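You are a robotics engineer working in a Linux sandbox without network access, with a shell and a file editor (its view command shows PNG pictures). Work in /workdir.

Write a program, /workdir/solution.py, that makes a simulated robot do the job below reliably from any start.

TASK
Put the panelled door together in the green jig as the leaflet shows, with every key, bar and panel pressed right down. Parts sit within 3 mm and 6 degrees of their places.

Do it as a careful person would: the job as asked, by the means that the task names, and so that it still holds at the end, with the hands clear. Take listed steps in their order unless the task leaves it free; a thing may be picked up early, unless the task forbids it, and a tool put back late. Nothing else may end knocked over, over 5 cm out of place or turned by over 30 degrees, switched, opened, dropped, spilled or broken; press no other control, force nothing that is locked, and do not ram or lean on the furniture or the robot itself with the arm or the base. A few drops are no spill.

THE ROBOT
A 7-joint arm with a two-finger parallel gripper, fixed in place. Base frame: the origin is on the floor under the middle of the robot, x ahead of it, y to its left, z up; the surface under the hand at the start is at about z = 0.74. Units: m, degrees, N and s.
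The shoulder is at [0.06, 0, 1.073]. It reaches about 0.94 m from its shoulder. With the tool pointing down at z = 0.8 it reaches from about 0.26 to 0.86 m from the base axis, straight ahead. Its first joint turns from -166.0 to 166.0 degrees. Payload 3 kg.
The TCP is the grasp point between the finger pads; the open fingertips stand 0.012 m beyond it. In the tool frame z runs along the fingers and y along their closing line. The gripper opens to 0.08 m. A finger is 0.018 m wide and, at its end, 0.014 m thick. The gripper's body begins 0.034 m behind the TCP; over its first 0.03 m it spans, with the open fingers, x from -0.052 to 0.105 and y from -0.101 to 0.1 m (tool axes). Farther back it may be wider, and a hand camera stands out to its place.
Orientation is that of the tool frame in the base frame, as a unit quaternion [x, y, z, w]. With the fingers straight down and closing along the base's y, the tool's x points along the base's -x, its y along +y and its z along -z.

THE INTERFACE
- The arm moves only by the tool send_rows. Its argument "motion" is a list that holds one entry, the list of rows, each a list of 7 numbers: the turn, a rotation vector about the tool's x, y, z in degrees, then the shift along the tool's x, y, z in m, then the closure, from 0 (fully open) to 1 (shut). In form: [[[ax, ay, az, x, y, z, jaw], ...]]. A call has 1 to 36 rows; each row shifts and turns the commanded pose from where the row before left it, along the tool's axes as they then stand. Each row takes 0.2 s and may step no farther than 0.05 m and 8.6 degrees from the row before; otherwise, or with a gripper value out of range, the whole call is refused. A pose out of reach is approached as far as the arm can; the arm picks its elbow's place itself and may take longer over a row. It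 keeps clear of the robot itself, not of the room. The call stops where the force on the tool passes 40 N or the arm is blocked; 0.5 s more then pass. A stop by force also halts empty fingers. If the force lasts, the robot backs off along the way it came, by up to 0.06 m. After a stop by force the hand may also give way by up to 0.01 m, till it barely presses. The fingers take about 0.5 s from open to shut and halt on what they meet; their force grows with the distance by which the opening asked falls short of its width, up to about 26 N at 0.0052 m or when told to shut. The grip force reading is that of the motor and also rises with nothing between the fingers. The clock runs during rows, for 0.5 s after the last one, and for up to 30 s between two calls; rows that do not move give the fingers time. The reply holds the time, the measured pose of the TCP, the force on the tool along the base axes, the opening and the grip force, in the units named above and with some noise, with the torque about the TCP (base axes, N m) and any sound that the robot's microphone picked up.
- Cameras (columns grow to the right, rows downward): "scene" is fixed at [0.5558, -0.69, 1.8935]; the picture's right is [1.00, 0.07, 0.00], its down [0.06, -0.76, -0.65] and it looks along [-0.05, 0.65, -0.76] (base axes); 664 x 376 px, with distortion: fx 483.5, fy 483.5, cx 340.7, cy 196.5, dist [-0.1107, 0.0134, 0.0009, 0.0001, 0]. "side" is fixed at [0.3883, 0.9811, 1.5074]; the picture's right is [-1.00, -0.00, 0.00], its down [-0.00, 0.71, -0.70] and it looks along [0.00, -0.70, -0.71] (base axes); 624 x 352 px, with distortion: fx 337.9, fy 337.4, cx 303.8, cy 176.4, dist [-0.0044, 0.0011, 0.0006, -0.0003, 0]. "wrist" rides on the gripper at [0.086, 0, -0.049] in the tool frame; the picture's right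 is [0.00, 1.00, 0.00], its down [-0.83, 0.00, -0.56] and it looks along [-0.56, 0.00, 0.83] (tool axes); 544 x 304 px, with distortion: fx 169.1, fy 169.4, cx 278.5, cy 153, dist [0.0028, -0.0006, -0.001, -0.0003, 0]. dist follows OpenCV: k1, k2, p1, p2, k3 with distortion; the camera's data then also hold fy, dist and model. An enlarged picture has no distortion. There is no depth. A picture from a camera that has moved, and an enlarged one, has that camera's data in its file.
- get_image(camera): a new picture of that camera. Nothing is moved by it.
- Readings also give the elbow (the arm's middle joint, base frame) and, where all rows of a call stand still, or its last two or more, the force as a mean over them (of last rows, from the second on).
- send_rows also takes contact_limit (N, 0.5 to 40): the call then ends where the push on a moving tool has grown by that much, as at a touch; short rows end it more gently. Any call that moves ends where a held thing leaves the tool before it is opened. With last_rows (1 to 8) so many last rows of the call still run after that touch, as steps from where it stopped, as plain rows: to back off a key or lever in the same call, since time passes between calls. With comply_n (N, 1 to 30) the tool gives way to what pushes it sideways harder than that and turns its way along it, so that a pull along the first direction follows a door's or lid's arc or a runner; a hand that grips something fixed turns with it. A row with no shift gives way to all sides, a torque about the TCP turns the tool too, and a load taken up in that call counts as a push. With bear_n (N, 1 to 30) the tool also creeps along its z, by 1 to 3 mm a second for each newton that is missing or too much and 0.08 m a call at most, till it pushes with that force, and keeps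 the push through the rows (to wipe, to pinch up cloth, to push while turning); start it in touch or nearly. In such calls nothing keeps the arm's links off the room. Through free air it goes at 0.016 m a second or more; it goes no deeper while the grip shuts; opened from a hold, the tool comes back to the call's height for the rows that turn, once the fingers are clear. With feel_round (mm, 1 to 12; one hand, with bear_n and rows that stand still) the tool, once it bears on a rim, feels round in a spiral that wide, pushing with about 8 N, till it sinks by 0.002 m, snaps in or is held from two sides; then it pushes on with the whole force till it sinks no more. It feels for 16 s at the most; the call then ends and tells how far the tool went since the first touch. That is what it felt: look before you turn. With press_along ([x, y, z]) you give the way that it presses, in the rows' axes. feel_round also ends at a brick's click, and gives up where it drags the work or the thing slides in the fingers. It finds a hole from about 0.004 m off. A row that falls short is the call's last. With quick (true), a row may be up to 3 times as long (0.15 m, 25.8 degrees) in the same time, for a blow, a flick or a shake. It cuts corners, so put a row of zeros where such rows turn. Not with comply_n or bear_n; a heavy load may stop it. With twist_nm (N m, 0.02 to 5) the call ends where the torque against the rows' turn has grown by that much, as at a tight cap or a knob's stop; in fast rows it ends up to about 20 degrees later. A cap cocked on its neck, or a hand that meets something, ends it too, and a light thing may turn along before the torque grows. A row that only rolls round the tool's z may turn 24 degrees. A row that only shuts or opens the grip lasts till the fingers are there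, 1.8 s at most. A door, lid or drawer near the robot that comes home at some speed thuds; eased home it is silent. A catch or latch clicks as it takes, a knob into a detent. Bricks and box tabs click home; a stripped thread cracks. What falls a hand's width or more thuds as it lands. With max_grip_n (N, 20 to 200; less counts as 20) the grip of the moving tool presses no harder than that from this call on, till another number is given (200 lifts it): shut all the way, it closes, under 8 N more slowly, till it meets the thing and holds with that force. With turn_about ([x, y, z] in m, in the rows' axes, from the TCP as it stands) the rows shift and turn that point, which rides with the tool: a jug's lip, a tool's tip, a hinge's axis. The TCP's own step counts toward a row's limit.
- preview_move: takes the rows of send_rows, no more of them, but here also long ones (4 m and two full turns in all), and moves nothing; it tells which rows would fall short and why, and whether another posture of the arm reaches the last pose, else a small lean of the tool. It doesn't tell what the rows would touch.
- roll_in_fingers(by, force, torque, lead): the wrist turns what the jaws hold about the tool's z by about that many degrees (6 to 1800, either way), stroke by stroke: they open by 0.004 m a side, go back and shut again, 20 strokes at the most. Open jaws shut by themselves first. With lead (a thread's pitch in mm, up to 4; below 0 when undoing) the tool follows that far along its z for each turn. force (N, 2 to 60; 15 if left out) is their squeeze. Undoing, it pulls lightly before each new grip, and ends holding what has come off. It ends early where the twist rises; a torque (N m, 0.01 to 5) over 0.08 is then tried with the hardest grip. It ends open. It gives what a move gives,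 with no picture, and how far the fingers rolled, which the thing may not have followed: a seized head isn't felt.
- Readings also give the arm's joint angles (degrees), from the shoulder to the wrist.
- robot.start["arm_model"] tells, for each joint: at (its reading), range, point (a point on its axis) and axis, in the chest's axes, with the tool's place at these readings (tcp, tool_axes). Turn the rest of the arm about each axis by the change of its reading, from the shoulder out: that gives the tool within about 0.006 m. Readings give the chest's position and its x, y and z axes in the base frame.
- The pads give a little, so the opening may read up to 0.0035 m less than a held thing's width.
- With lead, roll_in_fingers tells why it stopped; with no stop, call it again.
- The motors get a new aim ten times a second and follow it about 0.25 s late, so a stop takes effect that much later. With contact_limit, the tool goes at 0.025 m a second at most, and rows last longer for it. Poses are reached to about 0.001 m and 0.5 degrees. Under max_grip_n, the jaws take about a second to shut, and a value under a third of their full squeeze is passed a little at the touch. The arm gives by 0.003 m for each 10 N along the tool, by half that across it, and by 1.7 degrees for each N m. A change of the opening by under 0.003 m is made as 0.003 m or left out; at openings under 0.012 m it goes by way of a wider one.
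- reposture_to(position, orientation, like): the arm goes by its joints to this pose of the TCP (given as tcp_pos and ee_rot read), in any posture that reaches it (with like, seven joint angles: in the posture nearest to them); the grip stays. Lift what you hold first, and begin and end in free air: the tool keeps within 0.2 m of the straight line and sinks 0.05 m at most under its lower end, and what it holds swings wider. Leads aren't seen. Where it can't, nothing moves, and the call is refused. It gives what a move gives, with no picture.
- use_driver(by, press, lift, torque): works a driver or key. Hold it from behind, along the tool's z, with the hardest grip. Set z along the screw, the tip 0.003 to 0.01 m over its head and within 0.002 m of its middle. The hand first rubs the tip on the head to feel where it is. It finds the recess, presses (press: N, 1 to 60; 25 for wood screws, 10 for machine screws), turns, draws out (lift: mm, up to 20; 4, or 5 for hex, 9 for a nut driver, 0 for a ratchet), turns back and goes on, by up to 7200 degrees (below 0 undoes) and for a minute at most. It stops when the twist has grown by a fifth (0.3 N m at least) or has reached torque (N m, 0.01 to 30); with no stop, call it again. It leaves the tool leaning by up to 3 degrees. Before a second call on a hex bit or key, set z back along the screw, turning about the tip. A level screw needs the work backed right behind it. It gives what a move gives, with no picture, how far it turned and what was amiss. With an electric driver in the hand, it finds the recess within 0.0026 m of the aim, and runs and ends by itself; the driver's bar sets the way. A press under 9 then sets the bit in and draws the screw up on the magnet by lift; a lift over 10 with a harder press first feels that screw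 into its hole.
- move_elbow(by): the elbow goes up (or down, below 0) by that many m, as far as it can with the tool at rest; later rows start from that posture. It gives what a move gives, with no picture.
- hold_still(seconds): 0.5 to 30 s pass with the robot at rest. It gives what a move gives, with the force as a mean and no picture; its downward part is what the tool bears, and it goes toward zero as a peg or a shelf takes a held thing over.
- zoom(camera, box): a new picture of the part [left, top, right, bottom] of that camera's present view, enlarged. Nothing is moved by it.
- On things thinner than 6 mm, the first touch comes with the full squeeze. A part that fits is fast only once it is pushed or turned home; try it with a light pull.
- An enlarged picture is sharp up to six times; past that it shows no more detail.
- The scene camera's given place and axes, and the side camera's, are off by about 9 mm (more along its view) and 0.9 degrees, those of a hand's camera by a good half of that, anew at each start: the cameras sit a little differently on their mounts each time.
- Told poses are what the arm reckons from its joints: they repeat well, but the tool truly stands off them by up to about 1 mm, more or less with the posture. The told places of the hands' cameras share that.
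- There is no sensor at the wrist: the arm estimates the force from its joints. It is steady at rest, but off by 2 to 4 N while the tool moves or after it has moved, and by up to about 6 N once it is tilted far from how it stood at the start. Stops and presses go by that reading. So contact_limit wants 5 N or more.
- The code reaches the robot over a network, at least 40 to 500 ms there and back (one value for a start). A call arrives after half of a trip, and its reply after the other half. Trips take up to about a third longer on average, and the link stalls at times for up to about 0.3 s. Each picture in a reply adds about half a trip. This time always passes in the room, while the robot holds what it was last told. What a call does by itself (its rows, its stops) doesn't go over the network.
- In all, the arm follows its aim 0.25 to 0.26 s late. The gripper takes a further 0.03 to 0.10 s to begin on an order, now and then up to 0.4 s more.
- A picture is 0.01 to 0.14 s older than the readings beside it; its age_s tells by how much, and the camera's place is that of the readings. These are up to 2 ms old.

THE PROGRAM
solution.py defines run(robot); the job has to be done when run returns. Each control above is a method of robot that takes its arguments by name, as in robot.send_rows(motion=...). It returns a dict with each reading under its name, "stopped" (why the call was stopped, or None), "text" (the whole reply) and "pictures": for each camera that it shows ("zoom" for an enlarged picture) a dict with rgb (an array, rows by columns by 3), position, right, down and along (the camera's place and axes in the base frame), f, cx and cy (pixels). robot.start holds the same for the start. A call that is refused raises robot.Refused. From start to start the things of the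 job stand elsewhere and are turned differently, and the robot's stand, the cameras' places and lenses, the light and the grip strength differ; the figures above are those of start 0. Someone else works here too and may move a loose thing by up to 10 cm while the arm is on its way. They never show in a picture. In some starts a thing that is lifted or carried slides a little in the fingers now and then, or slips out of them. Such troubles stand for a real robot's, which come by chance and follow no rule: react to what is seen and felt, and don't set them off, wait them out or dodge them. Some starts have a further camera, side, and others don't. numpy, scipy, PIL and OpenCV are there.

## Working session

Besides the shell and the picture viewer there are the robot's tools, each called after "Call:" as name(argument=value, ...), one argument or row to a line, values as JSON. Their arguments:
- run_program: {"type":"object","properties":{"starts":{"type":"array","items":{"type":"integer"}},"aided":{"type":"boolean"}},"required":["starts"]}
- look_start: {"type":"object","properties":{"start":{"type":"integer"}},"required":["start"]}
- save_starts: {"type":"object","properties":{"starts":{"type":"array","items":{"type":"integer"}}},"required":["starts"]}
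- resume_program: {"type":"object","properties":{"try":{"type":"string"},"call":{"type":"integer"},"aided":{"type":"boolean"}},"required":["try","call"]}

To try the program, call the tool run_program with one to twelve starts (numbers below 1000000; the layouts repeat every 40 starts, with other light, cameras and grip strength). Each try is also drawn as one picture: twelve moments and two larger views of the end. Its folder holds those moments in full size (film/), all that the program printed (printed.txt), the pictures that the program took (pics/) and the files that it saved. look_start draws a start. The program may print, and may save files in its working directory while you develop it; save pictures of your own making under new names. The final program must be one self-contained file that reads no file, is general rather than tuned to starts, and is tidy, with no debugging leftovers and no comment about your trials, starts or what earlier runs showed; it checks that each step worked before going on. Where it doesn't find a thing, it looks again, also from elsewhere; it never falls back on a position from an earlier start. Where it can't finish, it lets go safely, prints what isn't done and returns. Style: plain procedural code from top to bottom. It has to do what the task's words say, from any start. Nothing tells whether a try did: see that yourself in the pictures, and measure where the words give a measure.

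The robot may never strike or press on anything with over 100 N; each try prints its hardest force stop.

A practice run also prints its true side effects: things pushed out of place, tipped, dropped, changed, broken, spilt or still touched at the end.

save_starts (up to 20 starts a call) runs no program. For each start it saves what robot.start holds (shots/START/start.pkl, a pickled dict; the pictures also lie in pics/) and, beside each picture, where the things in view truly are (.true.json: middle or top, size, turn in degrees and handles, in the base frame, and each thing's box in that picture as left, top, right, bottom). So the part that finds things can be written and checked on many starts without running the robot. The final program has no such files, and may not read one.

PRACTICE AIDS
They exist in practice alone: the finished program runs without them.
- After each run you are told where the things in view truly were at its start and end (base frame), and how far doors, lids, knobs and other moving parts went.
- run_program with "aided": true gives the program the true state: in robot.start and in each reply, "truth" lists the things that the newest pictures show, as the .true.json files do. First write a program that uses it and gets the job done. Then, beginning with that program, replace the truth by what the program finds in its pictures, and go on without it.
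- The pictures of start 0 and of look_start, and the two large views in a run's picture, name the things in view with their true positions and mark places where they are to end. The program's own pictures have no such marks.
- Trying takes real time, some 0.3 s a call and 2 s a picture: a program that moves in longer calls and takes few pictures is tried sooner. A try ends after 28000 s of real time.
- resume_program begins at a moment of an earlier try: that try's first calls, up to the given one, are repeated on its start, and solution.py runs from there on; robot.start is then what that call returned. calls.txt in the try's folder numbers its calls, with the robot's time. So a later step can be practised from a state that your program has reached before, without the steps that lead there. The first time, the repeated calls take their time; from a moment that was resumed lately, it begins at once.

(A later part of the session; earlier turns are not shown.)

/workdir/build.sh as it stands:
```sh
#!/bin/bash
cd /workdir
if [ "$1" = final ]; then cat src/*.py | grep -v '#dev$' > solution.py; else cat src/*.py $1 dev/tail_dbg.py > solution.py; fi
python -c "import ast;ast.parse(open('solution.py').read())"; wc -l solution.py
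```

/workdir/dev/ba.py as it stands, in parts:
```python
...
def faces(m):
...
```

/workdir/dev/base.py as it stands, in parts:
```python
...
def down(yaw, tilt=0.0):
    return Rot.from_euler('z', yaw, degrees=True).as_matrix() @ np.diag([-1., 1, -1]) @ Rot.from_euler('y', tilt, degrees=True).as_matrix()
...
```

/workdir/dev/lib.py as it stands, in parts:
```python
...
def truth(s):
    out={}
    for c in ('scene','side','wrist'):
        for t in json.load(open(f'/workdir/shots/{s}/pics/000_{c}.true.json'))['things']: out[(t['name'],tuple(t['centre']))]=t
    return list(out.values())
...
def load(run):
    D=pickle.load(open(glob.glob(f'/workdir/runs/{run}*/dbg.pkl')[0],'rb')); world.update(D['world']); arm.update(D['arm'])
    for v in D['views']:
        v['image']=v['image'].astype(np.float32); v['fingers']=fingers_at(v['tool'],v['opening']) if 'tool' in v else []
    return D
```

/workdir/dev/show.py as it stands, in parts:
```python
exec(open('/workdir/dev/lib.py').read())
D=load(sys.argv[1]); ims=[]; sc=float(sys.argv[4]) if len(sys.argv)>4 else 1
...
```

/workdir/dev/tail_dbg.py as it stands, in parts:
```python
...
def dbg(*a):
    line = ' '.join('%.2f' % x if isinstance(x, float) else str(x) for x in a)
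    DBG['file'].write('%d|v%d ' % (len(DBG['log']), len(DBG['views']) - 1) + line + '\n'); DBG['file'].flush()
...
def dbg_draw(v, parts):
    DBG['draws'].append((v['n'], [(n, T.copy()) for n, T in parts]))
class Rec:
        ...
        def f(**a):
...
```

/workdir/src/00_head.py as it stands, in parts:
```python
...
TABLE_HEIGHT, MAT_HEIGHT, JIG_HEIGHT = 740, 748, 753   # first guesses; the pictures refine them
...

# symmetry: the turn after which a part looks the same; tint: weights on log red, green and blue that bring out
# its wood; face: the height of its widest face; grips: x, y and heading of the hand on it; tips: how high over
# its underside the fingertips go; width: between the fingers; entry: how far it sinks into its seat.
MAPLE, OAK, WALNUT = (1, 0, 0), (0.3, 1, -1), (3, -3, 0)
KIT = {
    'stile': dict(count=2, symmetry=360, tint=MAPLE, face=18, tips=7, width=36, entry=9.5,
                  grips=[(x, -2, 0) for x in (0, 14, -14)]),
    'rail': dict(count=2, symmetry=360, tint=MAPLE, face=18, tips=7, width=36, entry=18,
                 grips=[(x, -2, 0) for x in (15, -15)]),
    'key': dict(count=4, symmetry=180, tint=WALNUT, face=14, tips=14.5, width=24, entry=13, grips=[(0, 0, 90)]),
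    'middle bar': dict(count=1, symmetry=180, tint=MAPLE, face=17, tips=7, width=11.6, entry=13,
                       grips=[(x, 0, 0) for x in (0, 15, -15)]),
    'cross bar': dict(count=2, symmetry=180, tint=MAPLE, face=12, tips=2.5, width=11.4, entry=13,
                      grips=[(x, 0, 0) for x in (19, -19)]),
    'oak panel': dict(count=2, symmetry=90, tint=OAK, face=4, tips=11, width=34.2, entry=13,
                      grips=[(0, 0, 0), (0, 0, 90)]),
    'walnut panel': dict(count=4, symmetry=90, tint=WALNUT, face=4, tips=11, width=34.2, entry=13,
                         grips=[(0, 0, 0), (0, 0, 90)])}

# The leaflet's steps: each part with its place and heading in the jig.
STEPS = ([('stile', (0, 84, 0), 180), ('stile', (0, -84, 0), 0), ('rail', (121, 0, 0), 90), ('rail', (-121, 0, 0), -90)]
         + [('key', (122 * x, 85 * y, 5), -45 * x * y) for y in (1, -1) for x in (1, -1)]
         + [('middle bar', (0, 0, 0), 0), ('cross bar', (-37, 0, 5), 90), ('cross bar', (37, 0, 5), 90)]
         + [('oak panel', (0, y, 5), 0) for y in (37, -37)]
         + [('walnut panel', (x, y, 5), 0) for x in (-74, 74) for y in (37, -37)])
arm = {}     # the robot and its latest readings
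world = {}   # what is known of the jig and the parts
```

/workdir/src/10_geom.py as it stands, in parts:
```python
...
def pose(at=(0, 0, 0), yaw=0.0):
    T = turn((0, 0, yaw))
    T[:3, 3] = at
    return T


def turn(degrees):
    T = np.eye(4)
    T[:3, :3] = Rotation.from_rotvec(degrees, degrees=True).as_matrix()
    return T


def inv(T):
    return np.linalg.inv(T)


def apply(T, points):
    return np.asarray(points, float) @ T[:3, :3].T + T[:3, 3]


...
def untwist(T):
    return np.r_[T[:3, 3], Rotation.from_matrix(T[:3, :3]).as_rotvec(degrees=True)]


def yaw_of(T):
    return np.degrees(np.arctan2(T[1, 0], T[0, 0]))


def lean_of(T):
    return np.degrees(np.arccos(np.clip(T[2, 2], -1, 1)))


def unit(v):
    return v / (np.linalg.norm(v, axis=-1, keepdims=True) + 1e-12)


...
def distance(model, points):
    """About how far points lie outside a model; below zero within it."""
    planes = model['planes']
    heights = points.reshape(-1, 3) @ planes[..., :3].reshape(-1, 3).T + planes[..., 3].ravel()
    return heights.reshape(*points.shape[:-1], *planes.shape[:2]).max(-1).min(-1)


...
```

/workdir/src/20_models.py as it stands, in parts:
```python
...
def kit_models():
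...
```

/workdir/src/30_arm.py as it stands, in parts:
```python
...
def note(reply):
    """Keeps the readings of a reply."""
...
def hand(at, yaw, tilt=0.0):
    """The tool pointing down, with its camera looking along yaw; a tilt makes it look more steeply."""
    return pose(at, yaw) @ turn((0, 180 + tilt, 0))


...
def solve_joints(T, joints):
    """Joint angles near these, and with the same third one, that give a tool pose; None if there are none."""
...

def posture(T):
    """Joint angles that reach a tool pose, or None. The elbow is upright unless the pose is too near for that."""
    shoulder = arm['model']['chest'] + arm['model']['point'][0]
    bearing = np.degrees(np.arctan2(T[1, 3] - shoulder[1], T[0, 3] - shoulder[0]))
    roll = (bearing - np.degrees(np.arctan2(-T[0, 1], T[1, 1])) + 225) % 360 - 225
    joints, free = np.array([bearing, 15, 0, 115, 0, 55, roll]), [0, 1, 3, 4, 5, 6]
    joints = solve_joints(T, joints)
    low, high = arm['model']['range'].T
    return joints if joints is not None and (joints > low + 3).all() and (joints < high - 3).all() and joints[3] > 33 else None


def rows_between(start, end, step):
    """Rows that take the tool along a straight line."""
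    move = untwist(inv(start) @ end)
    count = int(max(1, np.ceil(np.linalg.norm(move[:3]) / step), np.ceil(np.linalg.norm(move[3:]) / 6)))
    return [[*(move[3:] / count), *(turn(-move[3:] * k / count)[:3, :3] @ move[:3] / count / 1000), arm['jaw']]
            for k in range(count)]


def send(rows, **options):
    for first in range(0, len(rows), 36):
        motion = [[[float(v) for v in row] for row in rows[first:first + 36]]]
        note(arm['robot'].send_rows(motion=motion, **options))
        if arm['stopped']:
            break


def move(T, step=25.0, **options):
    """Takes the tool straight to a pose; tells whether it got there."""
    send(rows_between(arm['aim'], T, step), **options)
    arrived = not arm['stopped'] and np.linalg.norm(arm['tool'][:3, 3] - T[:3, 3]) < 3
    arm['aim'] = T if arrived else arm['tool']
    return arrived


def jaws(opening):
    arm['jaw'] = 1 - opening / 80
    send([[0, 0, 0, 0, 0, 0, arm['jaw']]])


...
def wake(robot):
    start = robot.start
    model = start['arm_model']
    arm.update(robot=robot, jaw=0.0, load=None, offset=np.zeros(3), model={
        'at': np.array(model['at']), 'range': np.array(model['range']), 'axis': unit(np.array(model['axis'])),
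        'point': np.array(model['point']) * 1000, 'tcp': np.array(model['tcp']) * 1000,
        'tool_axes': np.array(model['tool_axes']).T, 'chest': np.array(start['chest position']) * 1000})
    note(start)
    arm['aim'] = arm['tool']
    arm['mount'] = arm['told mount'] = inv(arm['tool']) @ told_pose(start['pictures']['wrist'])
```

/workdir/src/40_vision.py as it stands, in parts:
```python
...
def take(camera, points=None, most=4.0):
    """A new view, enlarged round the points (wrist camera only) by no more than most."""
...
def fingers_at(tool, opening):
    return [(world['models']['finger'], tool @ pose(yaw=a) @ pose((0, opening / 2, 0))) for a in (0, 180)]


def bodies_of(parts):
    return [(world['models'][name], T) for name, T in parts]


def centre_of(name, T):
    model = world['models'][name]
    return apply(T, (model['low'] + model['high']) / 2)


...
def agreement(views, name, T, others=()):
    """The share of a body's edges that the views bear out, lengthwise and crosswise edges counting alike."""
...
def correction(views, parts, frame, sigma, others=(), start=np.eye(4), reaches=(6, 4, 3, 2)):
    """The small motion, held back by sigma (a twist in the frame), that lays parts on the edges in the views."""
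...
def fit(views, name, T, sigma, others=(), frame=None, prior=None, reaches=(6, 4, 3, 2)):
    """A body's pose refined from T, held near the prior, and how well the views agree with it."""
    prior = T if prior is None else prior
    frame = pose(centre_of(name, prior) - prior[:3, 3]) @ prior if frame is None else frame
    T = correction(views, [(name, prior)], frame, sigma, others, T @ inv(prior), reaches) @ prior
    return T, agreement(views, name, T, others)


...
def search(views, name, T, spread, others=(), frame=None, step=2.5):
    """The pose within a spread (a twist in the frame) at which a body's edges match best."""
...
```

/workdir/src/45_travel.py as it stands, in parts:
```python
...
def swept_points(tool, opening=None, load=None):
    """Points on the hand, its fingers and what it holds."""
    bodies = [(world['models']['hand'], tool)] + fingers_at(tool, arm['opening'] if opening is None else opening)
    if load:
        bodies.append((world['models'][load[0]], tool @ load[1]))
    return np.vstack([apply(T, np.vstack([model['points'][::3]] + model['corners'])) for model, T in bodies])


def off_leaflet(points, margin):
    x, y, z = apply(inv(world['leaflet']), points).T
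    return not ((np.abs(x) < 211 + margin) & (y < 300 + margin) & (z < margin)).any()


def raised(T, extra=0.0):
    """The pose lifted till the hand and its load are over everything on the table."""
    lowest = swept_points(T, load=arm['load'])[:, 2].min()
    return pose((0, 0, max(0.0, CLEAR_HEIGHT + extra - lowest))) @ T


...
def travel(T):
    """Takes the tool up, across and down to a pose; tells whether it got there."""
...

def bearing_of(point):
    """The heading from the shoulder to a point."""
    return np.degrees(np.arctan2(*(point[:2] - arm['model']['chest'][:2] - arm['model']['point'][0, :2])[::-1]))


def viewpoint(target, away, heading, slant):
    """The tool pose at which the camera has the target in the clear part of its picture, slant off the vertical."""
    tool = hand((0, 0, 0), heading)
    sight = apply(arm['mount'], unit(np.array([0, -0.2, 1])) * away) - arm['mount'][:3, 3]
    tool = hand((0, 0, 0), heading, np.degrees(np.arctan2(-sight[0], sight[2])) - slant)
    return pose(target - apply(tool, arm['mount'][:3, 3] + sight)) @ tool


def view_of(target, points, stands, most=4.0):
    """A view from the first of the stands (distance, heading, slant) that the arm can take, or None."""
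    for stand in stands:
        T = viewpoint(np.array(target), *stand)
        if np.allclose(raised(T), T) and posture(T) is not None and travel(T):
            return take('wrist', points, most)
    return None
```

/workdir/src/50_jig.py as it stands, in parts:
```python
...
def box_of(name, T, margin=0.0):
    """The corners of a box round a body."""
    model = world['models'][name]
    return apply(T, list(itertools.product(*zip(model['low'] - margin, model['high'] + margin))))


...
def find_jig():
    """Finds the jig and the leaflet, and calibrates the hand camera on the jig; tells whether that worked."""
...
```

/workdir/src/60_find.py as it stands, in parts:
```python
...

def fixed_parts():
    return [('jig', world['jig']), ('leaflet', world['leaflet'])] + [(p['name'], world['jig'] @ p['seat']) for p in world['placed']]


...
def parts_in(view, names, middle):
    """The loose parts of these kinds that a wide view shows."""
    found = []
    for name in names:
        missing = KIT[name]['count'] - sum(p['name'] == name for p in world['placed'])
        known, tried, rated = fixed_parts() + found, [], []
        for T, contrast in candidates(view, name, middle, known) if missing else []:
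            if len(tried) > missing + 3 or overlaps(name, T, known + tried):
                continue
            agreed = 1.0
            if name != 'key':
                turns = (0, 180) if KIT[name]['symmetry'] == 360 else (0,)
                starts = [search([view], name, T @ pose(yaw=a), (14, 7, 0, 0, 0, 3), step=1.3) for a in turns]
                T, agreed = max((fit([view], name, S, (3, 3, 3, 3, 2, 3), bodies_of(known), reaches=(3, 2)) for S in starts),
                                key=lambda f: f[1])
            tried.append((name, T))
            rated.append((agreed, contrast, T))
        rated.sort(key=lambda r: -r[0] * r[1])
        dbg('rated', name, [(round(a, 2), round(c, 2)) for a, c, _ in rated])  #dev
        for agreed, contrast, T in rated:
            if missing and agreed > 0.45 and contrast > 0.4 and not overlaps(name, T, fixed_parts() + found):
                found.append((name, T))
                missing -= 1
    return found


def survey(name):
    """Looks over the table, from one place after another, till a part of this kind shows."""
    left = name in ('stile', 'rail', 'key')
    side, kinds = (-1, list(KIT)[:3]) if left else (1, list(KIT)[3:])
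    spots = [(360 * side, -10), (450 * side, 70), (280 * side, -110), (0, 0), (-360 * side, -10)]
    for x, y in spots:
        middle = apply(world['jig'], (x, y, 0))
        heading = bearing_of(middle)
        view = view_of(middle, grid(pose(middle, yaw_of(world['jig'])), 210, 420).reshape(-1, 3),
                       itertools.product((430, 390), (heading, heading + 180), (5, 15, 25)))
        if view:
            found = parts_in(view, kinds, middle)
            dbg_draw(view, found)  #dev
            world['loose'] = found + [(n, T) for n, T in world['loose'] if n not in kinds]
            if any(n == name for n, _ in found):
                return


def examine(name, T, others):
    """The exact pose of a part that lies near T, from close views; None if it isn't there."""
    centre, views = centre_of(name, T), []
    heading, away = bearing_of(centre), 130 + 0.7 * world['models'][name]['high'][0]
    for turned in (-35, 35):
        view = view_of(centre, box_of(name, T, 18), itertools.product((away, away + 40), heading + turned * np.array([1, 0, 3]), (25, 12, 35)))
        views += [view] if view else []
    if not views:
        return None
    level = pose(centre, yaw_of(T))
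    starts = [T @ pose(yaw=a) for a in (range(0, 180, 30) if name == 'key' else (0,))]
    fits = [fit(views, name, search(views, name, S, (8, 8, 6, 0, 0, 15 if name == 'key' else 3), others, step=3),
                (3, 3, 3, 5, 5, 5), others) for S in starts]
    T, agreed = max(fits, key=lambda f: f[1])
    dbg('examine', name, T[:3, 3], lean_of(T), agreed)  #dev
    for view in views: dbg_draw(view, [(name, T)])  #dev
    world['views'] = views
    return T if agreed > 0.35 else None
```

```bash
cd /workdir && python - <<'E'
import re
p='src/30_arm.py'; s=open(p).read()
a=s.index('def posture(T):'); b=s.index('def rows_between')
s=s[:a]+'''def posture(T):
    """Joint angles that reach a tool pose, or None. The elbow is upright unless the pose is too near for that."""
    bearing, (low, high) = bearing_of(T[:3, 3]), arm['model']['range'].T
    roll = bearing - np.degrees(np.arctan2(-T[0, 1], T[1, 1]))
    seeds = [(0, 15, 0, 115, 0, 55, 0)]
    if np.linalg.norm(T[:2, 3] - 200 * T[:2, 2] - arm['model']['shoulder']) < 330:
        seeds += [(-0.65 * a, 24, a, 158, 105 * np.sign(a), -18, -95 * np.sign(a)) for a in (45, -45, 58, -58)]
    for seed in seeds:
        joints = np.array(seed, float)
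        joints[0] += bearing
        joints[6] = (joints[6] + roll + 225) % 360 - 225
        joints = solve_joints(T, joints)
        if joints is not None and (joints > low + 5).all() and (joints < high - 5).all() and joints[3] > 33:
            return joints
    return None


def bearing_of(point):
    """The heading from the shoulder to a point."""
    return np.degrees(np.arctan2(*(point[:2] - arm['model']['shoulder'])[::-1]))


'''+s[b:]
s=s.replace('''    note(start)
    arm['aim']''','''    arm['model']['shoulder'] = (arm['model']['chest'] + arm['model']['point'][0])[:2]
    note(start)
    arm['aim']''')
s=s.replace('''def move(T, step=25.0, **options):
    """Takes the tool straight to a pose; tells whether it got there."""
    send(rows_between(arm['aim'], T, step), **options)
''','''def still(count):
    return [[0, 0, 0, 0, 0, 0, arm['jaw']]] * count


def move(T, step=25.0, rest=0):
    """Takes the tool straight to a pose and rests for some rows; tells whether it got there."""
    send(rows_between(arm['aim'], T, step) + still(rest))
''').replace("send([[0, 0, 0, 0, 0, 0, arm['jaw']]])","send(still(1))")
open(p,'w').write(s)
p='src/45_travel.py'; s=open(p).read()
a=s.index('def bearing_of'); b=s.index('def viewpoint')
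s=s[:a]+s[b:]
open(p,'w').write(s)
p='dev/lib.py'; s=open(p).read()
s=s.replace("arm.update(D['arm'])","arm.update(D['arm']); arm['model']['shoulder']=(arm['model']['chest']+arm['model']['point'][0])[:2]")
open(p,'w').write(s)
E
cat > /tmp/ik.py <<'E'
exec(open('/workdir/dev/lib.py').read())
D=load('010')
sh=arm['model']['shoulder']
for z in (775,820):
 for r in (220,230,240,250,270,290,300,310,320):
    out=[]
    for h in range(0,360,30):
        j=posture(hand((sh[0]+r*.7,r*.714,z),h)); out.append('  - ' if j is None else '%4d'%j[2])
    print(z,r,''.join(out))
print(truth(0)[0]); 
for s in range(40):
    L=[(int(np.hypot(t['centre'][0]*1000-60,t['centre'][1]*1000)),t) for t in truth(s) if 'panel' in t['name']]
    print(s,[(r,int((t['turn']-np.degrees(np.arctan2(t['centre'][1],t['centre'][0]-.06))+45)%90-45)) for r,t in L if r>790], end='; ')
E
OMP_NUM_THREADS=1 python /tmp/ik.py
```

```text
775 220   -   -   -   -   -   -   -   -   -   -   -   - 
775 230   -   -   -   -   -   -   -   -   -   -   -   - 
775 240   45  45  45  45  45  45 -45 -45  45  45  45  45
775 250   45  45  45  45  45  45 -45  45  45  45  45  45
775 270   45  45  45  45  45 -45 -45  45  45  45  45  45
775 290   45  45  45  45  45 -45 -45  45  45  45  45  45
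775 300   45  45  45  45  45 -45 -45  45  45  45  45  45
775 310   45  45  45  45  45 -45  45  45  45  45  45  45
775 320    0   0   0   0   0   0   0   0   0  45   0   0
820 220   45  45  45  45 -45 -45  45  45  45  45  45  45
820 230   45  45  45  45 -45 -45  45  45  45  45  45  45
820 240   45  45  45  45 -45 -45  45  45  45  45  45  45
820 250   45  45  45  45 -45 -45  45  45  45  45  45  45
820 270   45  45  45  45 -45 -45  45  45  45  45  45  45
820 290   45  45  45  45 -45 -45  45  45  45  45  45  45
820 300   45  45  45  45 -45 -45  45  45  45  45  45  45
820 310   45  45  45  45 -45 -45  45  45  45  45  45  45
820 320   45  45  45  45 -45 -45  45  45  45  45  45  45
{'name': 'long mitred stile', 'centre': [0.199, 0.567, 0.757], 'size': [0.282, 0.04, 0.018], 'yaw': 45.0, 'tilt': 0, 'foot_top_z': [0.748, 0.766], 'box': [321, 62, 397, 151]}Traceback (most recent call last):
  File "/tmp/ik.py", line 13, in <module>
    print(s,[(r,int((t['turn']-np.degrees(np.arctan2(t['centre'][1],t['centre'][0]-.06))+45)%90-45)) for r,t in L if r>790], end='; ')
                     ~^^^^^^^^
KeyError: 'turn'
```

```bash
cd /workdir && sed -i "s/t\['turn'\]/t['yaw']/" /tmp/ik.py && OMP_NUM_THREADS=1 python /tmp/ik.py | tail -2; grep -n "def " src/30_arm.py src/45_travel.py
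```

```text
{'name': 'long mitred stile', 'centre': [0.199, 0.567, 0.757], 'size': [0.282, 0.04, 0.018], 'yaw': 45.0, 'tilt': 0, 'foot_top_z': [0.748, 0.766], 'box': [321, 62, 397, 151]}
0 [(804, 37), (862, -29)]; 1 [(791, -30)]; 2 [(817, -36), (820, -44), (862, -40)]; 3 [(803, 22), (873, 0)]; 4 [(804, 34), (878, -12)]; 5 [(792, 35)]; 6 [(793, -44)]; 7 []; 8 []; 9 [(840, 32)]; 10 [(806, 39), (838, 31), (866, 36)]; 11 [(839, 23)]; 12 []; 13 [(807, -44)]; 14 []; 15 [(811, 44), (833, 36), (866, 40)]; 16 [(798, 35), (856, -23)]; 17 [(791, 37), (825, 41)]; 18 [(808, 8)]; 19 [(803, 34), (835, 39)]; 20 [(833, 11)]; 21 []; 22 []; 23 [(807, 41), (834, 33), (882, -30)]; 24 [(797, 31)]; 25 [(793, -44), (812, 37), (879, 10)]; 26 [(800, 22), (816, 27)]; 27 [(812, 35)]; 28 []; 29 [(821, -39), (832, 41), (871, -43)]; 30 [(810, -31), (804, -39), (852, -35)]; 31 []; 32 []; 33 [(823, -42), (839, 39), (875, 43)]; 34 [(808, -37), (812, 44), (856, -41)]; 35 [(816, 31), (844, 36)]; 36 []; 37 [(793, 38)]; 38 [(802, 22), (819, 27)]; 39 [(793, 42), (879, 25)]; src/30_arm.py:4:def note(reply):
src/30_arm.py:13:def hand(at, yaw, tilt=0.0):
src/30_arm.py:18:def forward(joints):
src/30_arm.py:32:def solve_joints(T, joints):
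src/30_arm.py:46:def posture(T):
src/30_arm.py:63:def bearing_of(point):
src/30_arm.py:68:def rows_between(start, end, step):
src/30_arm.py:76:def send(rows, **options):
src/30_arm.py:84:def still(count):
src/30_arm.py:88:def move(T, step=25.0, rest=0):
src/30_arm.py:96:def jaws(opening):
src/30_arm.py:101:def swing(T):
src/30_arm.py:116:def wake(robot):
src/45_travel.py:5:def swept_points(tool, opening=None, load=None):
src/45_travel.py:13:def off_leaflet(points, margin):
src/45_travel.py:18:def raised(T, extra=0.0):
src/45_travel.py:24:def free_way(stops):
src/45_travel.py:38:def travel(T):
src/45_travel.py:52:def viewpoint(target, away, heading, slant):
src/45_travel.py:60:def view_of(target, points, stands, most=4.0):
```

```bash
cd /workdir && cat > src/65_plan.py <<'E'


# ---------------------------------------------------------------- choosing grips

def lowered(T, by):
    return pose((0, 0, -by)) @ T


def corners_of(name, T):
    return apply(T, np.vstack(world['models'][name]['corners']))


def levelled(T):
    """The pose turned the least way that lays it flat on one of its faces."""
    k = np.abs(T[2, :3]).argmax()
    axis = np.cross(T[:3, k] * np.sign(T[2, k]), (0, 0, 1))
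    return pose(T[:3, 3]) @ turn(unit(axis) * np.degrees(np.arcsin(np.linalg.norm(axis)))) @ pose(-T[:3, 3]) @ T


def upright(T):
    return lean_of(T) < 40


def approach(tool):
    """The steepest way up on which the open fingers slide along what is between them."""
    return unit(np.array([0, 0, 1]) - tool[:3, 1] * tool[2, 1])


def room_round(tool, opening, parts):
    """How near the hand and its fingers come to any of the parts."""
    hand_bodies = [(world['models']['hand'], tool)] + fingers_at(tool, opening)
    points = [apply(T, np.vstack([model['points'], model['core']])) for model, T in bodies_of(parts)]
    points = np.vstack(points + [np.zeros((1, 3))])
    points = points[np.linalg.norm(points - tool[:3, 3], axis=1) < 200]
    return min(distance(model, apply(inv(T), points)).min(initial=99) for model, T in hand_bodies)


def can_stand(tool, opening, parts):
    """Whether the arm reaches a pose, with the hand clear of the table, the leaflet and the parts."""
    return (corners_of('hand', tool)[:, 2].min() > MAT_HEIGHT + 2 and off_leaflet(swept_points(tool, opening), 8)
            and posture(tool) is not None and room_round(tool, opening, parts) > 0.3)


def plan_fitting(name, T, seat, others):
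    """A grip (the tool in the part's frame) that serves both where the part lies and in its seat.

    Gives the grip, the width between the fingers, the play beside them and the seat, or None."""
    kit = KIT[name]
    for play in (10, 5) if upright(T) else ():
        plans = []
        for (x, y, heading), flip in itertools.product(kit['grips'], (0, 180)):
            grip = hand((x, y, kit['tips'] + 12), heading + flip)
            if can_stand(T @ grip, kit['width'] + play, others):
                for yaw in range(0, 360, kit['symmetry']):
                    put = lowered(world['jig'] @ seat @ pose(yaw=yaw) @ grip, -kit['drop'])
                    if can_stand(put, kit['width'] + 4, placed_parts()):
                        rolls = posture(T @ grip)[6] + 30, posture(put)[6] + 30
                        cost = np.abs(rolls).max() + 0.3 * np.ptp(rolls) + 9 * abs(x) + x
                        plans.append((cost, grip, kit['width'], play, seat @ pose(yaw=yaw)))
        if plans:
            return min(plans, key=lambda plan: plan[0])[1:]
    return None


def lifting_grips(name, T, tilts):
    """Grips, with their widths, by which a part can be lifted however it lies; tilted ones lean on the side away from the camera."""
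    model, kit = world['models'][name], KIT[name]
    size = model['high'] - model['low']
    widths = {0: kit['width'], 1: kit['width']} if 'panel' in name else {k: size[k] for k in range(3) if size[k] < 45}
    for tilt, (k, width), sign in itertools.product(tilts, widths.items(), (1, -1)):
        if abs(T[2, k]) < 0.6:
            frame = pose(centre_of(name, T))
            frame[:3, 1] = sign * T[:3, k]
            frame[:3, 2] = approach(frame)
            frame[:3, 0] = np.cross(frame[:3, 1], frame[:3, 2])
            x, _, z = apply(inv(frame), corners_of(name, T)).T
            tips = max(z.min() + 2.5, z.max() - size[2] + kit['tips'])
            lift = 12 * np.cos(np.radians(tilt)) + 9.5 * np.sin(np.radians(abs(tilt)))
            shift = np.clip(x.max() - 7, 0, 8) * (tilt > 40) * (-1 if upright(T) else -1) * (1 if upright(T) else -1)
            yield inv(T) @ frame @ hand((shift, 0, tips + lift), 0, tilt), width


def tipping_grips(name, T, others):
    """Grips from which a turn of the hand raises a fallen part's top end."""
    for grip, width in lifting_grips(name, T, (46, 42)):
        if (T[2, 2] < -0.7 or grip[2, 2] < -0.4) and can_stand(T @ grip, width + 8, others):
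            yield grip, width


def resting_places(name, T, others):
    """Poses of the same lean as T on spots where other parts lay before, and that are free now."""
    spots = sorted(world['spots'], key=lambda spot: abs(np.linalg.norm(spot[:2] - arm['model']['shoulder']) - 540)
                   + 0.2 * np.linalg.norm(spot - T[:3, 3]))
    reach = world['models'][name]['high'][0] + 30
    for spot in spots:
        if all(distance(model, apply(inv(S), spot + (0, 0, 8))) > reach for model, S in bodies_of(others)):
            for yaw in (0, 45, -45, 90, -90, 135, -135, 180):
                S = pose(yaw=yaw) @ T
                yield pose(spot - (*centre_of(name, S)[:2], corners_of(name, S)[:, 2].min())) @ S


def plan_shifting(name, T, seat, others):
    """A move that stands up a fallen part, or lays a part where it is handier.

    Gives the grip, the width between the fingers, the play beside them and the part's next pose, or None."""
    flat = levelled(T)
    for grip, width in tipping_grips(name, T, others) if not upright(T) else ():
        for angle in (84, 78, 72):
            for S in resting_places(name, flat @ grip @ turn((0, -angle, 0)) @ inv(grip), others):
                if can_stand(S @ grip, width + 14, others):
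                    return grip, width, 8, S
    for play in (8, 4):
        for grip, width in lifting_grips(name, T, (0, 15, -15, 25, 35, 41, 46)):
            if can_stand(T @ grip, width + play, others):
                for S in resting_places(name, flat, others):
                    if can_stand(S @ grip, width + 14, others) and (
                            plan_fitting(name, S, seat, others) if upright(S) else any(tipping_grips(name, S, others))):
                        return grip, width, play, S
    return None
E
python - <<'E'
p='/workdir/src/65_plan.py'; s=open(p).read()
s=s.replace("shift = np.clip(x.max() - 7, 0, 8) * (tilt > 40) * (-1 if upright(T) else -1) * (1 if upright(T) else -1)","shift = min(x.max() / 2, 8) * (tilt > 30)")
open(p,'w').write(s)
p='/workdir/src/00_head.py'; s=open(p).read()
a=s.index('# symmetry:'); b=s.index("# The leaflet's steps")
s=s[:a]+'''# symmetry: the turn after which a part looks the same; tint: weights on log red, green and blue that bring out
# its wood; face: the height of its widest face; grips: x, y and heading of the hand on it; tips: how high over
# its underside the fingertips go; width: between the fingers; entry: how far it sinks into its seat; drop: how
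# much of that is left when the fingers have to let go; presses: where along it it is pressed down.
MAPLE, OAK, WALNUT = (1, 0, 0), (0.3, 1, -1), (3, -3, 0)
MEMBER = dict(count=2, symmetry=360, tint=MAPLE, face=18, tips=7, width=36, drop=0, presses=(0,))
BAR = dict(symmetry=180, tint=MAPLE, width=11.5, entry=13, drop=0)
PANEL = dict(symmetry=90, face=4, tips=11, width=34.2, entry=13, drop=3.5, presses=(0,), grips=[(0, 0, 0), (0, 0, 90)])
KIT = {'stile': dict(MEMBER, entry=9.5, grips=[(x, -2, 0) for x in (0, 14, -14, 60, -60)]),
       'rail': dict(MEMBER, entry=18, grips=[(x, -2, 0) for x in (15, -15, 35, -35)]),
       'key': dict(count=4, symmetry=180, tint=WALNUT, face=14, tips=14.5, width=24, entry=13, drop=0, presses=(0,),
                   grips=[(0, 0, 90)]),
       'middle bar': dict(BAR, count=1, face=17, tips=7, presses=(0, -85, 85), grips=[(x, 0, 0) for x in (0, 15, -15, 60, -60)]),
       'cross bar': dict(BAR, count=2, face=12, tips=2.5, presses=(0, -52, 52), grips=[(x, 0, 0) for x in (19, -19, 40, -40)]),
       'oak panel': dict(PANEL, count=2, tint=OAK),
       'walnut panel': dict(PANEL, count=4, tint=WALNUT)}

'''+s[b:]
open(p,'w').write(s)
p='/workdir/src/60_find.py'; s=open(p).read()
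s=s.replace('''def fixed_parts():
    return [('jig', world['jig']), ('leaflet', world['leaflet'])] + [(p['name'], world['jig'] @ p['seat']) for p in world['placed']]
''','''def placed_parts():
    return [('jig', world['jig'])] + [(name, world['jig'] @ seat) for name, seat in world['placed']]


def fixed_parts():
    return placed_parts() + [('leaflet', world['leaflet'])]
''').replace("sum(p['name'] == name for p in world['placed'])","sum(n == name for n, _ in world['placed'])")
open(p,'w').write(s)
E
python - <<'E'
import json
for s in (7,35,6,15):
    seen=set()
    for c in ('scene','side','wrist'):
        try: L=json.load(open(f'/workdir/shots/{s}/pics/000_{c}.true.json'))['things']
        except: continue
        for t in L:
            if (t['tilt'] or 'key' in t['name']) and tuple(t['centre']) not in seen: seen.add(tuple(t['centre'])); print(s,{k:v for k,v in t.items() if k!='box'})
E
```

```text
7 {'name': 'butterfly key', 'centre': [0.319, 0.212, 0.76], 'size': [0.024, 0.014, 0.025], 'yaw': 150.0, 'tilt': 0, 'foot_top_z': [0.748, 0.773]}
7 {'name': 'butterfly key', 'centre': [0.27, 0.146, 0.747], 'size': [0.024, 0.014, 0.025], 'yaw': 81.0, 'tilt': 90, 'foot_top_z': [0.74, 0.754]}
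7 {'name': 'butterfly key', 'centre': [0.356, 0.181, 0.76], 'size': [0.024, 0.014, 0.025], 'yaw': -87.0, 'tilt': 0, 'foot_top_z': [0.748, 0.773]}
35 {'name': 'butterfly key', 'centre': [0.205, 0.408, 0.756], 'size': [0.024, 0.014, 0.025], 'yaw': 32.0, 'tilt': 26, 'foot_top_z': [0.74, 0.773]}
35 {'name': 'butterfly key', 'centre': [0.286, 0.381, 0.76], 'size': [0.024, 0.014, 0.025], 'yaw': -47.0, 'tilt': 0, 'foot_top_z': [0.748, 0.773]}
35 {'name': 'butterfly key', 'centre': [0.278, 0.452, 0.76], 'size': [0.024, 0.014, 0.025], 'yaw': -39.0, 'tilt': 0, 'foot_top_z': [0.748, 0.773]}
6 {'name': 'butterfly key', 'centre': [0.163, 0.281, 0.752], 'size': [0.024, 0.014, 0.025], 'yaw': 63.0, 'tilt': 90, 'foot_top_z': [0.74, 0.764]}
6 {'name': 'butterfly key', 'centre': [0.231, 0.286, 0.76], 'size': [0.024, 0.014, 0.025], 'yaw': -47.0, 'tilt': 0, 'foot_top_z': [0.748, 0.773]}
6 {'name': 'butterfly key', 'centre': [0.223, 0.357, 0.76], 'size': [0.024, 0.014, 0.025], 'yaw': -39.0, 'tilt': 0, 'foot_top_z': [0.748, 0.773]}
15 {'name': 'long mitred stile', 'centre': [0.304, 0.666, 0.757], 'size': [0.282, 0.04, 0.018], 'yaw': -128.0, 'tilt': 10, 'foot_top_z': [0.74, 0.775]}
15 {'name': 'butterfly key', 'centre': [0.212, 0.403, 0.76], 'size': [0.024, 0.014, 0.025], 'yaw': -61.0, 'tilt': 0, 'foot_top_z': [0.748, 0.773]}
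15 {'name': 'butterfly key', 'centre': [0.27, 0.353, 0.76], 'size': [0.024, 0.014, 0.025], 'yaw': -52.0, 'tilt': 0, 'foot_top_z': [0.748, 0.773]}
15 {'name': 'butterfly key', 'centre': [0.269, 0.425, 0.76], 'size': [0.024, 0.014, 0.025], 'yaw': -44.0, 'tilt': 0, 'foot_top_z': [0.748, 0.773]}
```

```bash
cd /workdir && sed -i 's|shift = min(x.max() / 2, 8) \* (tilt > 30)|shift = min(0.7 * x.max(), 9) * (tilt > 30)|' src/65_plan.py && cat > src/70_handle.py <<'E'


# ---------------------------------------------------------------- picking up and putting down

def steer(goal, heights, within=0.25):
    """Stops at one height after another over a goal, making up for how the tool stands off, till it is right over it."""
    bias = np.zeros(4)
    for count, height in enumerate(heights):
        spot = lowered(goal, -height)
        if not move(pose(spot[:3, 3] + bias[:3], bias[3]) @ pose(-spot[:3, 3]) @ spot, 5, 2):
            return False
        error = np.r_[(arm['tool'] - spot)[:2, 3], 0, yaw_of(arm['tool'] @ inv(spot))]
        dbg('steer', error)  #dev
        if count and np.abs(error).max() < within:
            break
        bias -= 0.7 * error
    return True


def feel_down(by, limit, step, up=(0, 0, 1)):
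    """Lowers the tool till it has gone so far or meets with so much force; tells whether it met it."""
    T = pose(-by * np.array(up)) @ arm['aim']
    send(rows_between(arm['aim'], T, step), contact_limit=limit)
    arm['aim'] = arm['tool'] if arm['stopped'] else T
    dbg('feel', by, 'short', arm['tool'][2, 3] - T[2, 3], arm['force'], str(arm['stopped'])[:40])  #dev
    return bool(arm['stopped'])


def pick_up(name, T, grip, width, play, others):
    """Takes a part by the grip after a last look; tells whether it is in the hand."""
    up = approach(T @ grip)
    fingertips = min(apply(S, model['corners'][0])[:, 2].min() for model, S in fingers_at(T @ grip, width))
    rise = corners_of(name, T)[:, 2].max() - fingertips + 8 if name in ('key', 'oak panel', 'walnut panel') else 19
    jaws(width + 30)
    if not travel(raised(pose(rise * up) @ T @ grip)):
        return False
    view = take('wrist', box_of(name, T, 8), 5)
    T, _ = fit(world['views'] + [view], name, T, (1, 1, 1, 2, 2, 2), bodies_of(others))
    agreed = agreement([view], name, T, bodies_of(others))
    dbg('last look', T[:3, 3], lean_of(T), agreed); dbg_draw(view, [(name, T)])  #dev
    if agreed < 0.25:
        return False
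    T = levelled(T) if np.abs(T[2, :3]).max() > np.cos(np.radians(3)) else T
    arm['jaw'] = 1 - (width + play) / 80
    if not steer(pose((rise - 4) * up) @ T @ grip, (3, 0)):
        return False
    feel_down(rise - 4, 8, 3, up)
    if arm['tool'][2, 3] < (T @ grip)[2, 3] + 6.5:
        jaws(0)
    dbg('grip', arm['opening'], untwist(inv(T @ grip) @ arm['tool']), arm['force'])  #dev
    if arm['jaw'] < 1 or abs(arm['opening'] - width + 1) > 2.5:
        let_go(width + play)
        return False
    held = inv(arm['tool']) @ T
    arm['load'] = (name, pose((0, (inv(grip) - held)[1, 3], 0)) @ held)
    arm['width'] = width
    if abs(corners_of(name, levelled(T))[:, 2].min() - MAT_HEIGHT) < 3 and lean_of(T) < 1:
        world['spots'].append(T[:3, 3])
    return True


def let_go(opening):
    jaws(opening)
    arm['load'] = None
    move(pose(15 * approach(arm['aim'])) @ arm['aim'], 5)


def holding():
    return arm['load'] is not None and arm['opening'] > arm['width'] - 5


def look_at_load(points=(), others=()):
    """Finds out how the held part sits in the fingers now; gives the view, or None if the part isn't seen there."""
    if not holding():
        return None
    name, held = arm['load']
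    view = take('wrist', np.vstack([box_of(name, arm['tool'] @ held, 9), *points]), 5)
    T, tool, others = view['tool'] @ held, view['tool'], bodies_of(others)
    loose = np.array([5, 1, 5, 1, 5, 1])
    starts = [T, search([view], name, T, (7, 0, 7, 0, 12, 0), others, tool)]
    found, agreed = max((fit([view], name, S, loose, others, tool, T) for S in starts), key=lambda f: f[1])
    slid = np.abs(untwist(inv(tool) @ found @ inv(held))) > (1.2, 9, 1.2, 9, 2, 9)
    sigma = np.where(slid, loose, (0.5, 0.5, 0.4, 0.5, 0.7, 0.7))
    dbg('load free', agreed, untwist(inv(tool) @ found @ inv(held)))  #dev
    found, agreed = fit([view], name, found, sigma, others, tool, T, (3, 2))
    dbg('load', agreed, untwist(inv(tool) @ found @ inv(held))); dbg_draw(view, [(name, found)])  #dev
    if agreed < 0.2:
        return None
    arm['load'] = (name, inv(tool) @ found)
    return view


def put_down(S):
    """Sets the held part down in a pose; tells whether that worked."""
    goal = S @ inv(arm['load'][1])
    if not travel(raised(goal)):
        return False
    look_at_load()
    if not holding():
        return False
    name, held = arm['load']
    goal = lowered(goal, corners_of(name, goal @ held)[:, 2].min() - corners_of(name, S)[:, 2].min())
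    feel_down(arm['aim'][2, 3] - goal[2, 3] - 5, 8, 5) or feel_down(6.5, 6, 1.2)
    rested = holding()
    let_go(arm['width'] + 14)
    return rested


def put_aside(others):
    """Frees the hand: the held part goes to a free spot, or else straight down."""
    name, held = arm['load']
    for S in resting_places(name, levelled(arm['tool'] @ held), others):
        if can_stand(S @ inv(held), arm['width'] + 14, others):
            put_down(S)
            break
    if holding():
        feel_down(120, 7, 2.5)
        let_go(arm['width'] + 8)


# ---------------------------------------------------------------- putting in

def roomiest(name, seat):
    """The pose near a seat that leaves a part the most room to its neighbours as they really sit."""
    if name in ('stile', 'rail'):
        return seat
    points = world['models'][name]['points']
    points = points[points[:, 2] < 6] + (0, 0, 2.5)
    points = points[np.min([distance(m, apply(inv(S) @ seat, points)) for m, S in bodies_of(world['placed'])], 0) < 2]

    def squeeze(x):
        moved = apply(seat @ pose((x[0], x[1], 0), x[2]), points)
        gaps = np.min([distance(m, apply(inv(S), moved)) for m, S in bodies_of(world['placed'])], 0)
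        return np.r_[np.exp(-gaps), 0.3 * x]

    x = least_squares(squeeze, np.zeros(3), bounds=(-1, 1)).x
    dbg('roomiest', x)  #dev
    return seat @ pose((x[0], x[1], 0), x[2])


def line_up(name, seat):
    """Looks at the held part and the door under it; gives the pose of the seat as seen from here, or None."""
    target = world['jig'] @ seat
    view = look_at_load(box_of(name, target, 15), placed_parts())
    if view is None:
        return None
    load = bodies_of([(name, view['tool'] @ arm['load'][1])])
    C = correction([view], placed_parts(), target, (0.3, 0.3, 0.2, 0.03, 0.03, 0.06), load, reaches=(4, 3, 2))
    dbg('door', untwist(inv(target) @ C @ target)); dbg_draw(view, [(name, load[0][1])] + [(n, C @ S) for n, S in placed_parts()])  #dev
    return C @ target


def feel_round():
    """Bears on the held part and lets the robot feel round for the opening under it."""
    down = -arm['tool'][2, :3]
    send(still(2), bear_n=14, feel_round=3, press_along=down.tolist())
    dbg('feel round', arm['tool'][:3, 3] - arm['aim'][:3, 3], arm['force'], arm['stopped'], arm['text'][-330:])  #dev
    arm['aim'] = arm['tool']


def put_in(name, seat):
    """Lowers the held part into its seat and lets go of it there; tells whether it went in."""
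    kit, seat = KIT[name], roomiest(name, seat)
    target = world['jig'] @ seat
    if not travel(raised(target @ inv(arm['load'][1]))) or not look_at_load():
        return False
    for attempt in range(4):
        if not move(lowered(target @ inv(arm['load'][1]), -kit['entry'] - 6), 5, 2):
            return False
        target = line_up(name, seat)
        if target is None:
            return False
        goal = target @ inv(arm['load'][1])
        outward = pose(-1.3 * target[:3, 1] * (name == 'rail'))
        steer(lowered(outward @ goal, -kit['entry']), (4.5, 3, 2, 3, 2))
        if name == 'rail' and not feel_down(arm['tool'][2, 3] - goal[2, 3] - 12.5, 8, 1.5):
            steer(goal, (12, 11.5, 11))
        bottom = goal[2, 3] + kit['drop']
        feel_down(arm['tool'][2, 3] - bottom + (0 if kit['drop'] else 1.5), 20, 1.5)
        if holding() and arm['tool'][2, 3] > goal[2, 3] + kit['entry'] - 3:
            feel_round()
        dbg('left', arm['tool'][2, 3] - goal[2, 3], untwist(inv(goal) @ arm['tool']))  #dev
        view = look_at_load(box_of(name, target, 5), placed_parts())
        if not holding():
            return False
        off = box_of(name, (view or arm)['tool'] @ arm['load'][1]) - box_of(name, target)
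        dbg('off', np.abs(off).max(0))  #dev
        if off[:, 2].max() < kit['entry'] - 3.5 and np.abs(off[::2, :2]).max() < 2.5:
            let_go(kit['width'] + 6)
            return True
        move(lowered(arm['aim'], -kit['entry'] - 4), 4)
    return False


def press(name, seat):
    """Presses a part down with the shut fingers; tells whether it sits right down."""
    height, proud = world['models'][name]['high'][2], []
    heading = yaw_of(arm['aim'] @ turn((0, 180, 0)))
    for x in KIT[name]['presses']:
        top = hand(apply(world['jig'] @ seat, (x, 0, height + 12)), heading)
        above = lowered(top, -KIT[name]['entry'] - 2)
        move(lowered(arm['aim'], min(0, arm['aim'][2, 3] - above[2, 3])), 8)
        arm['jaw'] = 1.0
        if not move(above, 15, 3):
            return False
        feel_down(KIT[name]['entry'] + 16, 30, 1.8)
        proud.append(arm['tool'][2, 3] - top[2, 3])
        move(above, 8)
    dbg('press', np.array(proud))  #dev
    return np.abs(proud).max() < 1.3


def check_door():
    """Looks at the door, notes how its parts sit and gives for each how well it is seen there."""
    J = world['jig']
    view = view_of(J[:3, 3], box_of('jig', J, 5), itertools.product((230, 270), yaw_of(J) + np.array([90, -90]), (8, 18)))
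    if view is None:
        return [1.0] * len(world['placed'])
    J = correction([view], [('jig', J)], J, (0.3, 0.3, 0.2, 0.03, 0.03, 0.06), bodies_of(placed_parts()[1:]), reaches=(3, 2)) @ J
    seen = []
    for k, (name, seat) in enumerate(world['placed']):
        others = bodies_of([('jig', J)] + [(n, J @ S) for n, S in world['placed'] if S is not seat])
        T, agreed = fit([view], name, J @ seat, (0.5, 0.5, 0.01, 0.01, 0.01, 0.5), others, reaches=(3, 2))
        if agreed > 0.3:
            world['placed'][k] = (name, inv(J) @ T)
        seen.append(agreed)
    dbg('door', np.array(seen), 'last', untwist(inv(J @ seat) @ T)); dbg_draw(view, placed_parts())  #dev
    return seen
E
cat > src/90_run.py <<'E'


# ---------------------------------------------------------------- the job

def fetch_and_fit(name, seat):
    """One round of work on a step: moves a part into the seat, or nearer to that; tells whether it is in."""
    if not any(n == name for n, _ in world['loose']):
        survey(name)
    part = next((p for p in world['loose'] if p[0] == name), None)
    if part is None:
        return False
    world['loose'] = [p for p in world['loose'] if p is not part]
    others = placed_parts() + world['loose']
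    T = examine(name, part[1], others)
    if T is None:
        world['loose'] = []
        return False
    fitting = plan_fitting(name, T, seat, others)
    plan = fitting or plan_shifting(name, T, seat, others)
    dbg('plan', 'fit' if fitting else 'shift' if plan else None, plan and untwist(plan[0]), plan and plan[1:3])  #dev
    if plan is None:
        world['loose'].append((name, T))
        return False
    grip, width, play, S = plan
    if not pick_up(name, T, grip, width, play, others):
        world['loose'] = []
        return False
    if fitting and put_in(name, S):
        pressed = press(name, S)
        world['placed'].append((name, S))
        if check_door()[-1] > 0.25 and pressed:
            return True
        world['placed'].pop()
        world['loose'].insert(0, (name, world['jig'] @ S))
    elif not fitting and put_down(S):
        world['loose'].insert(0, (name, levelled(S)))
    else:
        if holding():
            put_aside(others)
        arm['load'], world['loose'] = None, []
    return False


def run(robot):
    wake(robot)
    world.update(models=kit_models(), placed=[], loose=[], spots=[])
    if not find_jig():
        print('Not done: the jig was not found.')
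        return
    for name, at, yaw in STEPS:
        dbg('=====', name, at)  #dev
        if not any(fetch_and_fit(name, pose(at, yaw)) for _ in range(8)):
            print('Not done:', name)
            break
    move(raised(arm['aim'], 60))
E
python - <<'E'
p='/workdir/src/60_find.py'; s=open(p).read()
s=s.replace("centre, views = centre_of(name, T), []","centre, views, others = centre_of(name, T), [], bodies_of(others)")
s=s.replace("""            world['loose'] = found + [(n, T) for n, T in world['loose'] if n not in kinds]""","""            found.sort(key=lambda part: np.linalg.norm(part[1][:2, 3]))
            world['loose'] = found + [(n, T) for n, T in world['loose'] if n not in kinds]""")
s=s.replace("agreed > 0.45 and contrast > 0.4","agreed > (0.25 if 'bar' in name else 0.45) and contrast > 0.4")
s=s.replace("[(round(a, 2), round(c, 2)) for a, c, _ in rated]","' '.join('%.2f/%.2f' % r[:2] for r in rated)")
open(p,'w').write(s)
p='/workdir/src/30_arm.py'; s=open(p).read()
s=s.replace("load=None, offset","load=None, width=0.0, offset")
open(p,'w').write(s)
E
./build.sh
```

```text
1326 solution.py
```

Call:
run_program(
  starts=[32],
)

```text
start 32: the program ran to its end; ended at 552 s after 296 calls; force stops 0; side effects: none; picture: runs/012_start32/film.png
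truly, at the start (base frame, m): long mitred stile middle [0.436, 0.342, 0.757], turned 3.0 degrees; short mitred rail middle [0.485, 0.208, 0.757], turned 3.0 degrees; short cross bar middle [0.419, -0.35, 0.754], turned 5.0 degrees; long mitred stile middle [0.439, 0.274, 0.757], turned 3.0 degrees; short mitred rail middle [0.489, 0.14, 0.757], turned 3.0 degrees; short cross bar middle [0.423, -0.39, 0.754], turned 5.0 degrees; long middle bar middle [0.435, -0.305, 0.757], turned 5.0 degrees; walnut panel middle [0.333, -0.507, 0.758], turned -85.0 degrees; walnut panel middle [0.483, -0.493, 0.758], turned -85.0 degrees; oak panel middle [0.408, -0.5, 0.758], turned -85.0 degrees; oak panel middle [0.567, -0.411, 0.758], turned -85.0 degrees; walnut panel middle [0.557, -0.486, 0.758], turned -85.0 degrees; walnut panel middle [0.317, -0.436, 0.758], turned -85.0 degrees; butterfly key middle [0.304, 0.192, 0.76], turned -97.0 degrees; butterfly key middle [0.307, 0.136, 0.76], turned -89.0 degrees; butterfly key middle [0.349, 0.195, 0.76], turned -81.0 degrees
truly, at the end (base frame, m): long mitred stile middle [0.381, -0.09, 0.763], turned -90.0 degrees; short mitred rail middle [0.465, 0.031, 0.763], turned -180.0 degrees; short cross bar middle [0.419, -0.35, 0.754], turned 5.0 degrees; long mitred stile middle [0.549, -0.09, 0.763], turned 90.0 degrees; short mitred rail middle [0.465, -0.211, 0.763], turned 0.0 degrees; short cross bar middle [0.423, -0.39, 0.754], turned 5.0 degrees; long middle bar middle [0.435, -0.305, 0.757], turned 5.0 degrees; walnut panel middle [0.333, -0.507, 0.758], turned -85.0 degrees; walnut panel middle [0.483, -0.493, 0.758], turned -85.0 degrees; oak panel middle [0.408, -0.5, 0.758], turned -85.0 degrees; oak panel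 middle [0.567, -0.411, 0.758], turned -85.0 degrees; walnut panel middle [0.557, -0.486, 0.758], turned -85.0 degrees; walnut panel middle [0.317, -0.436, 0.758], turned -85.0 degrees; butterfly key middle [0.304, 0.192, 0.76], turned -97.0 degrees; butterfly key middle [0.308, 0.14, 0.76], turned -89.0 degrees; butterfly key middle [0.349, 0.195, 0.76], turned -81.0 degrees
Not done: key
real 269 s; calls 296 views 67 placed 4
```

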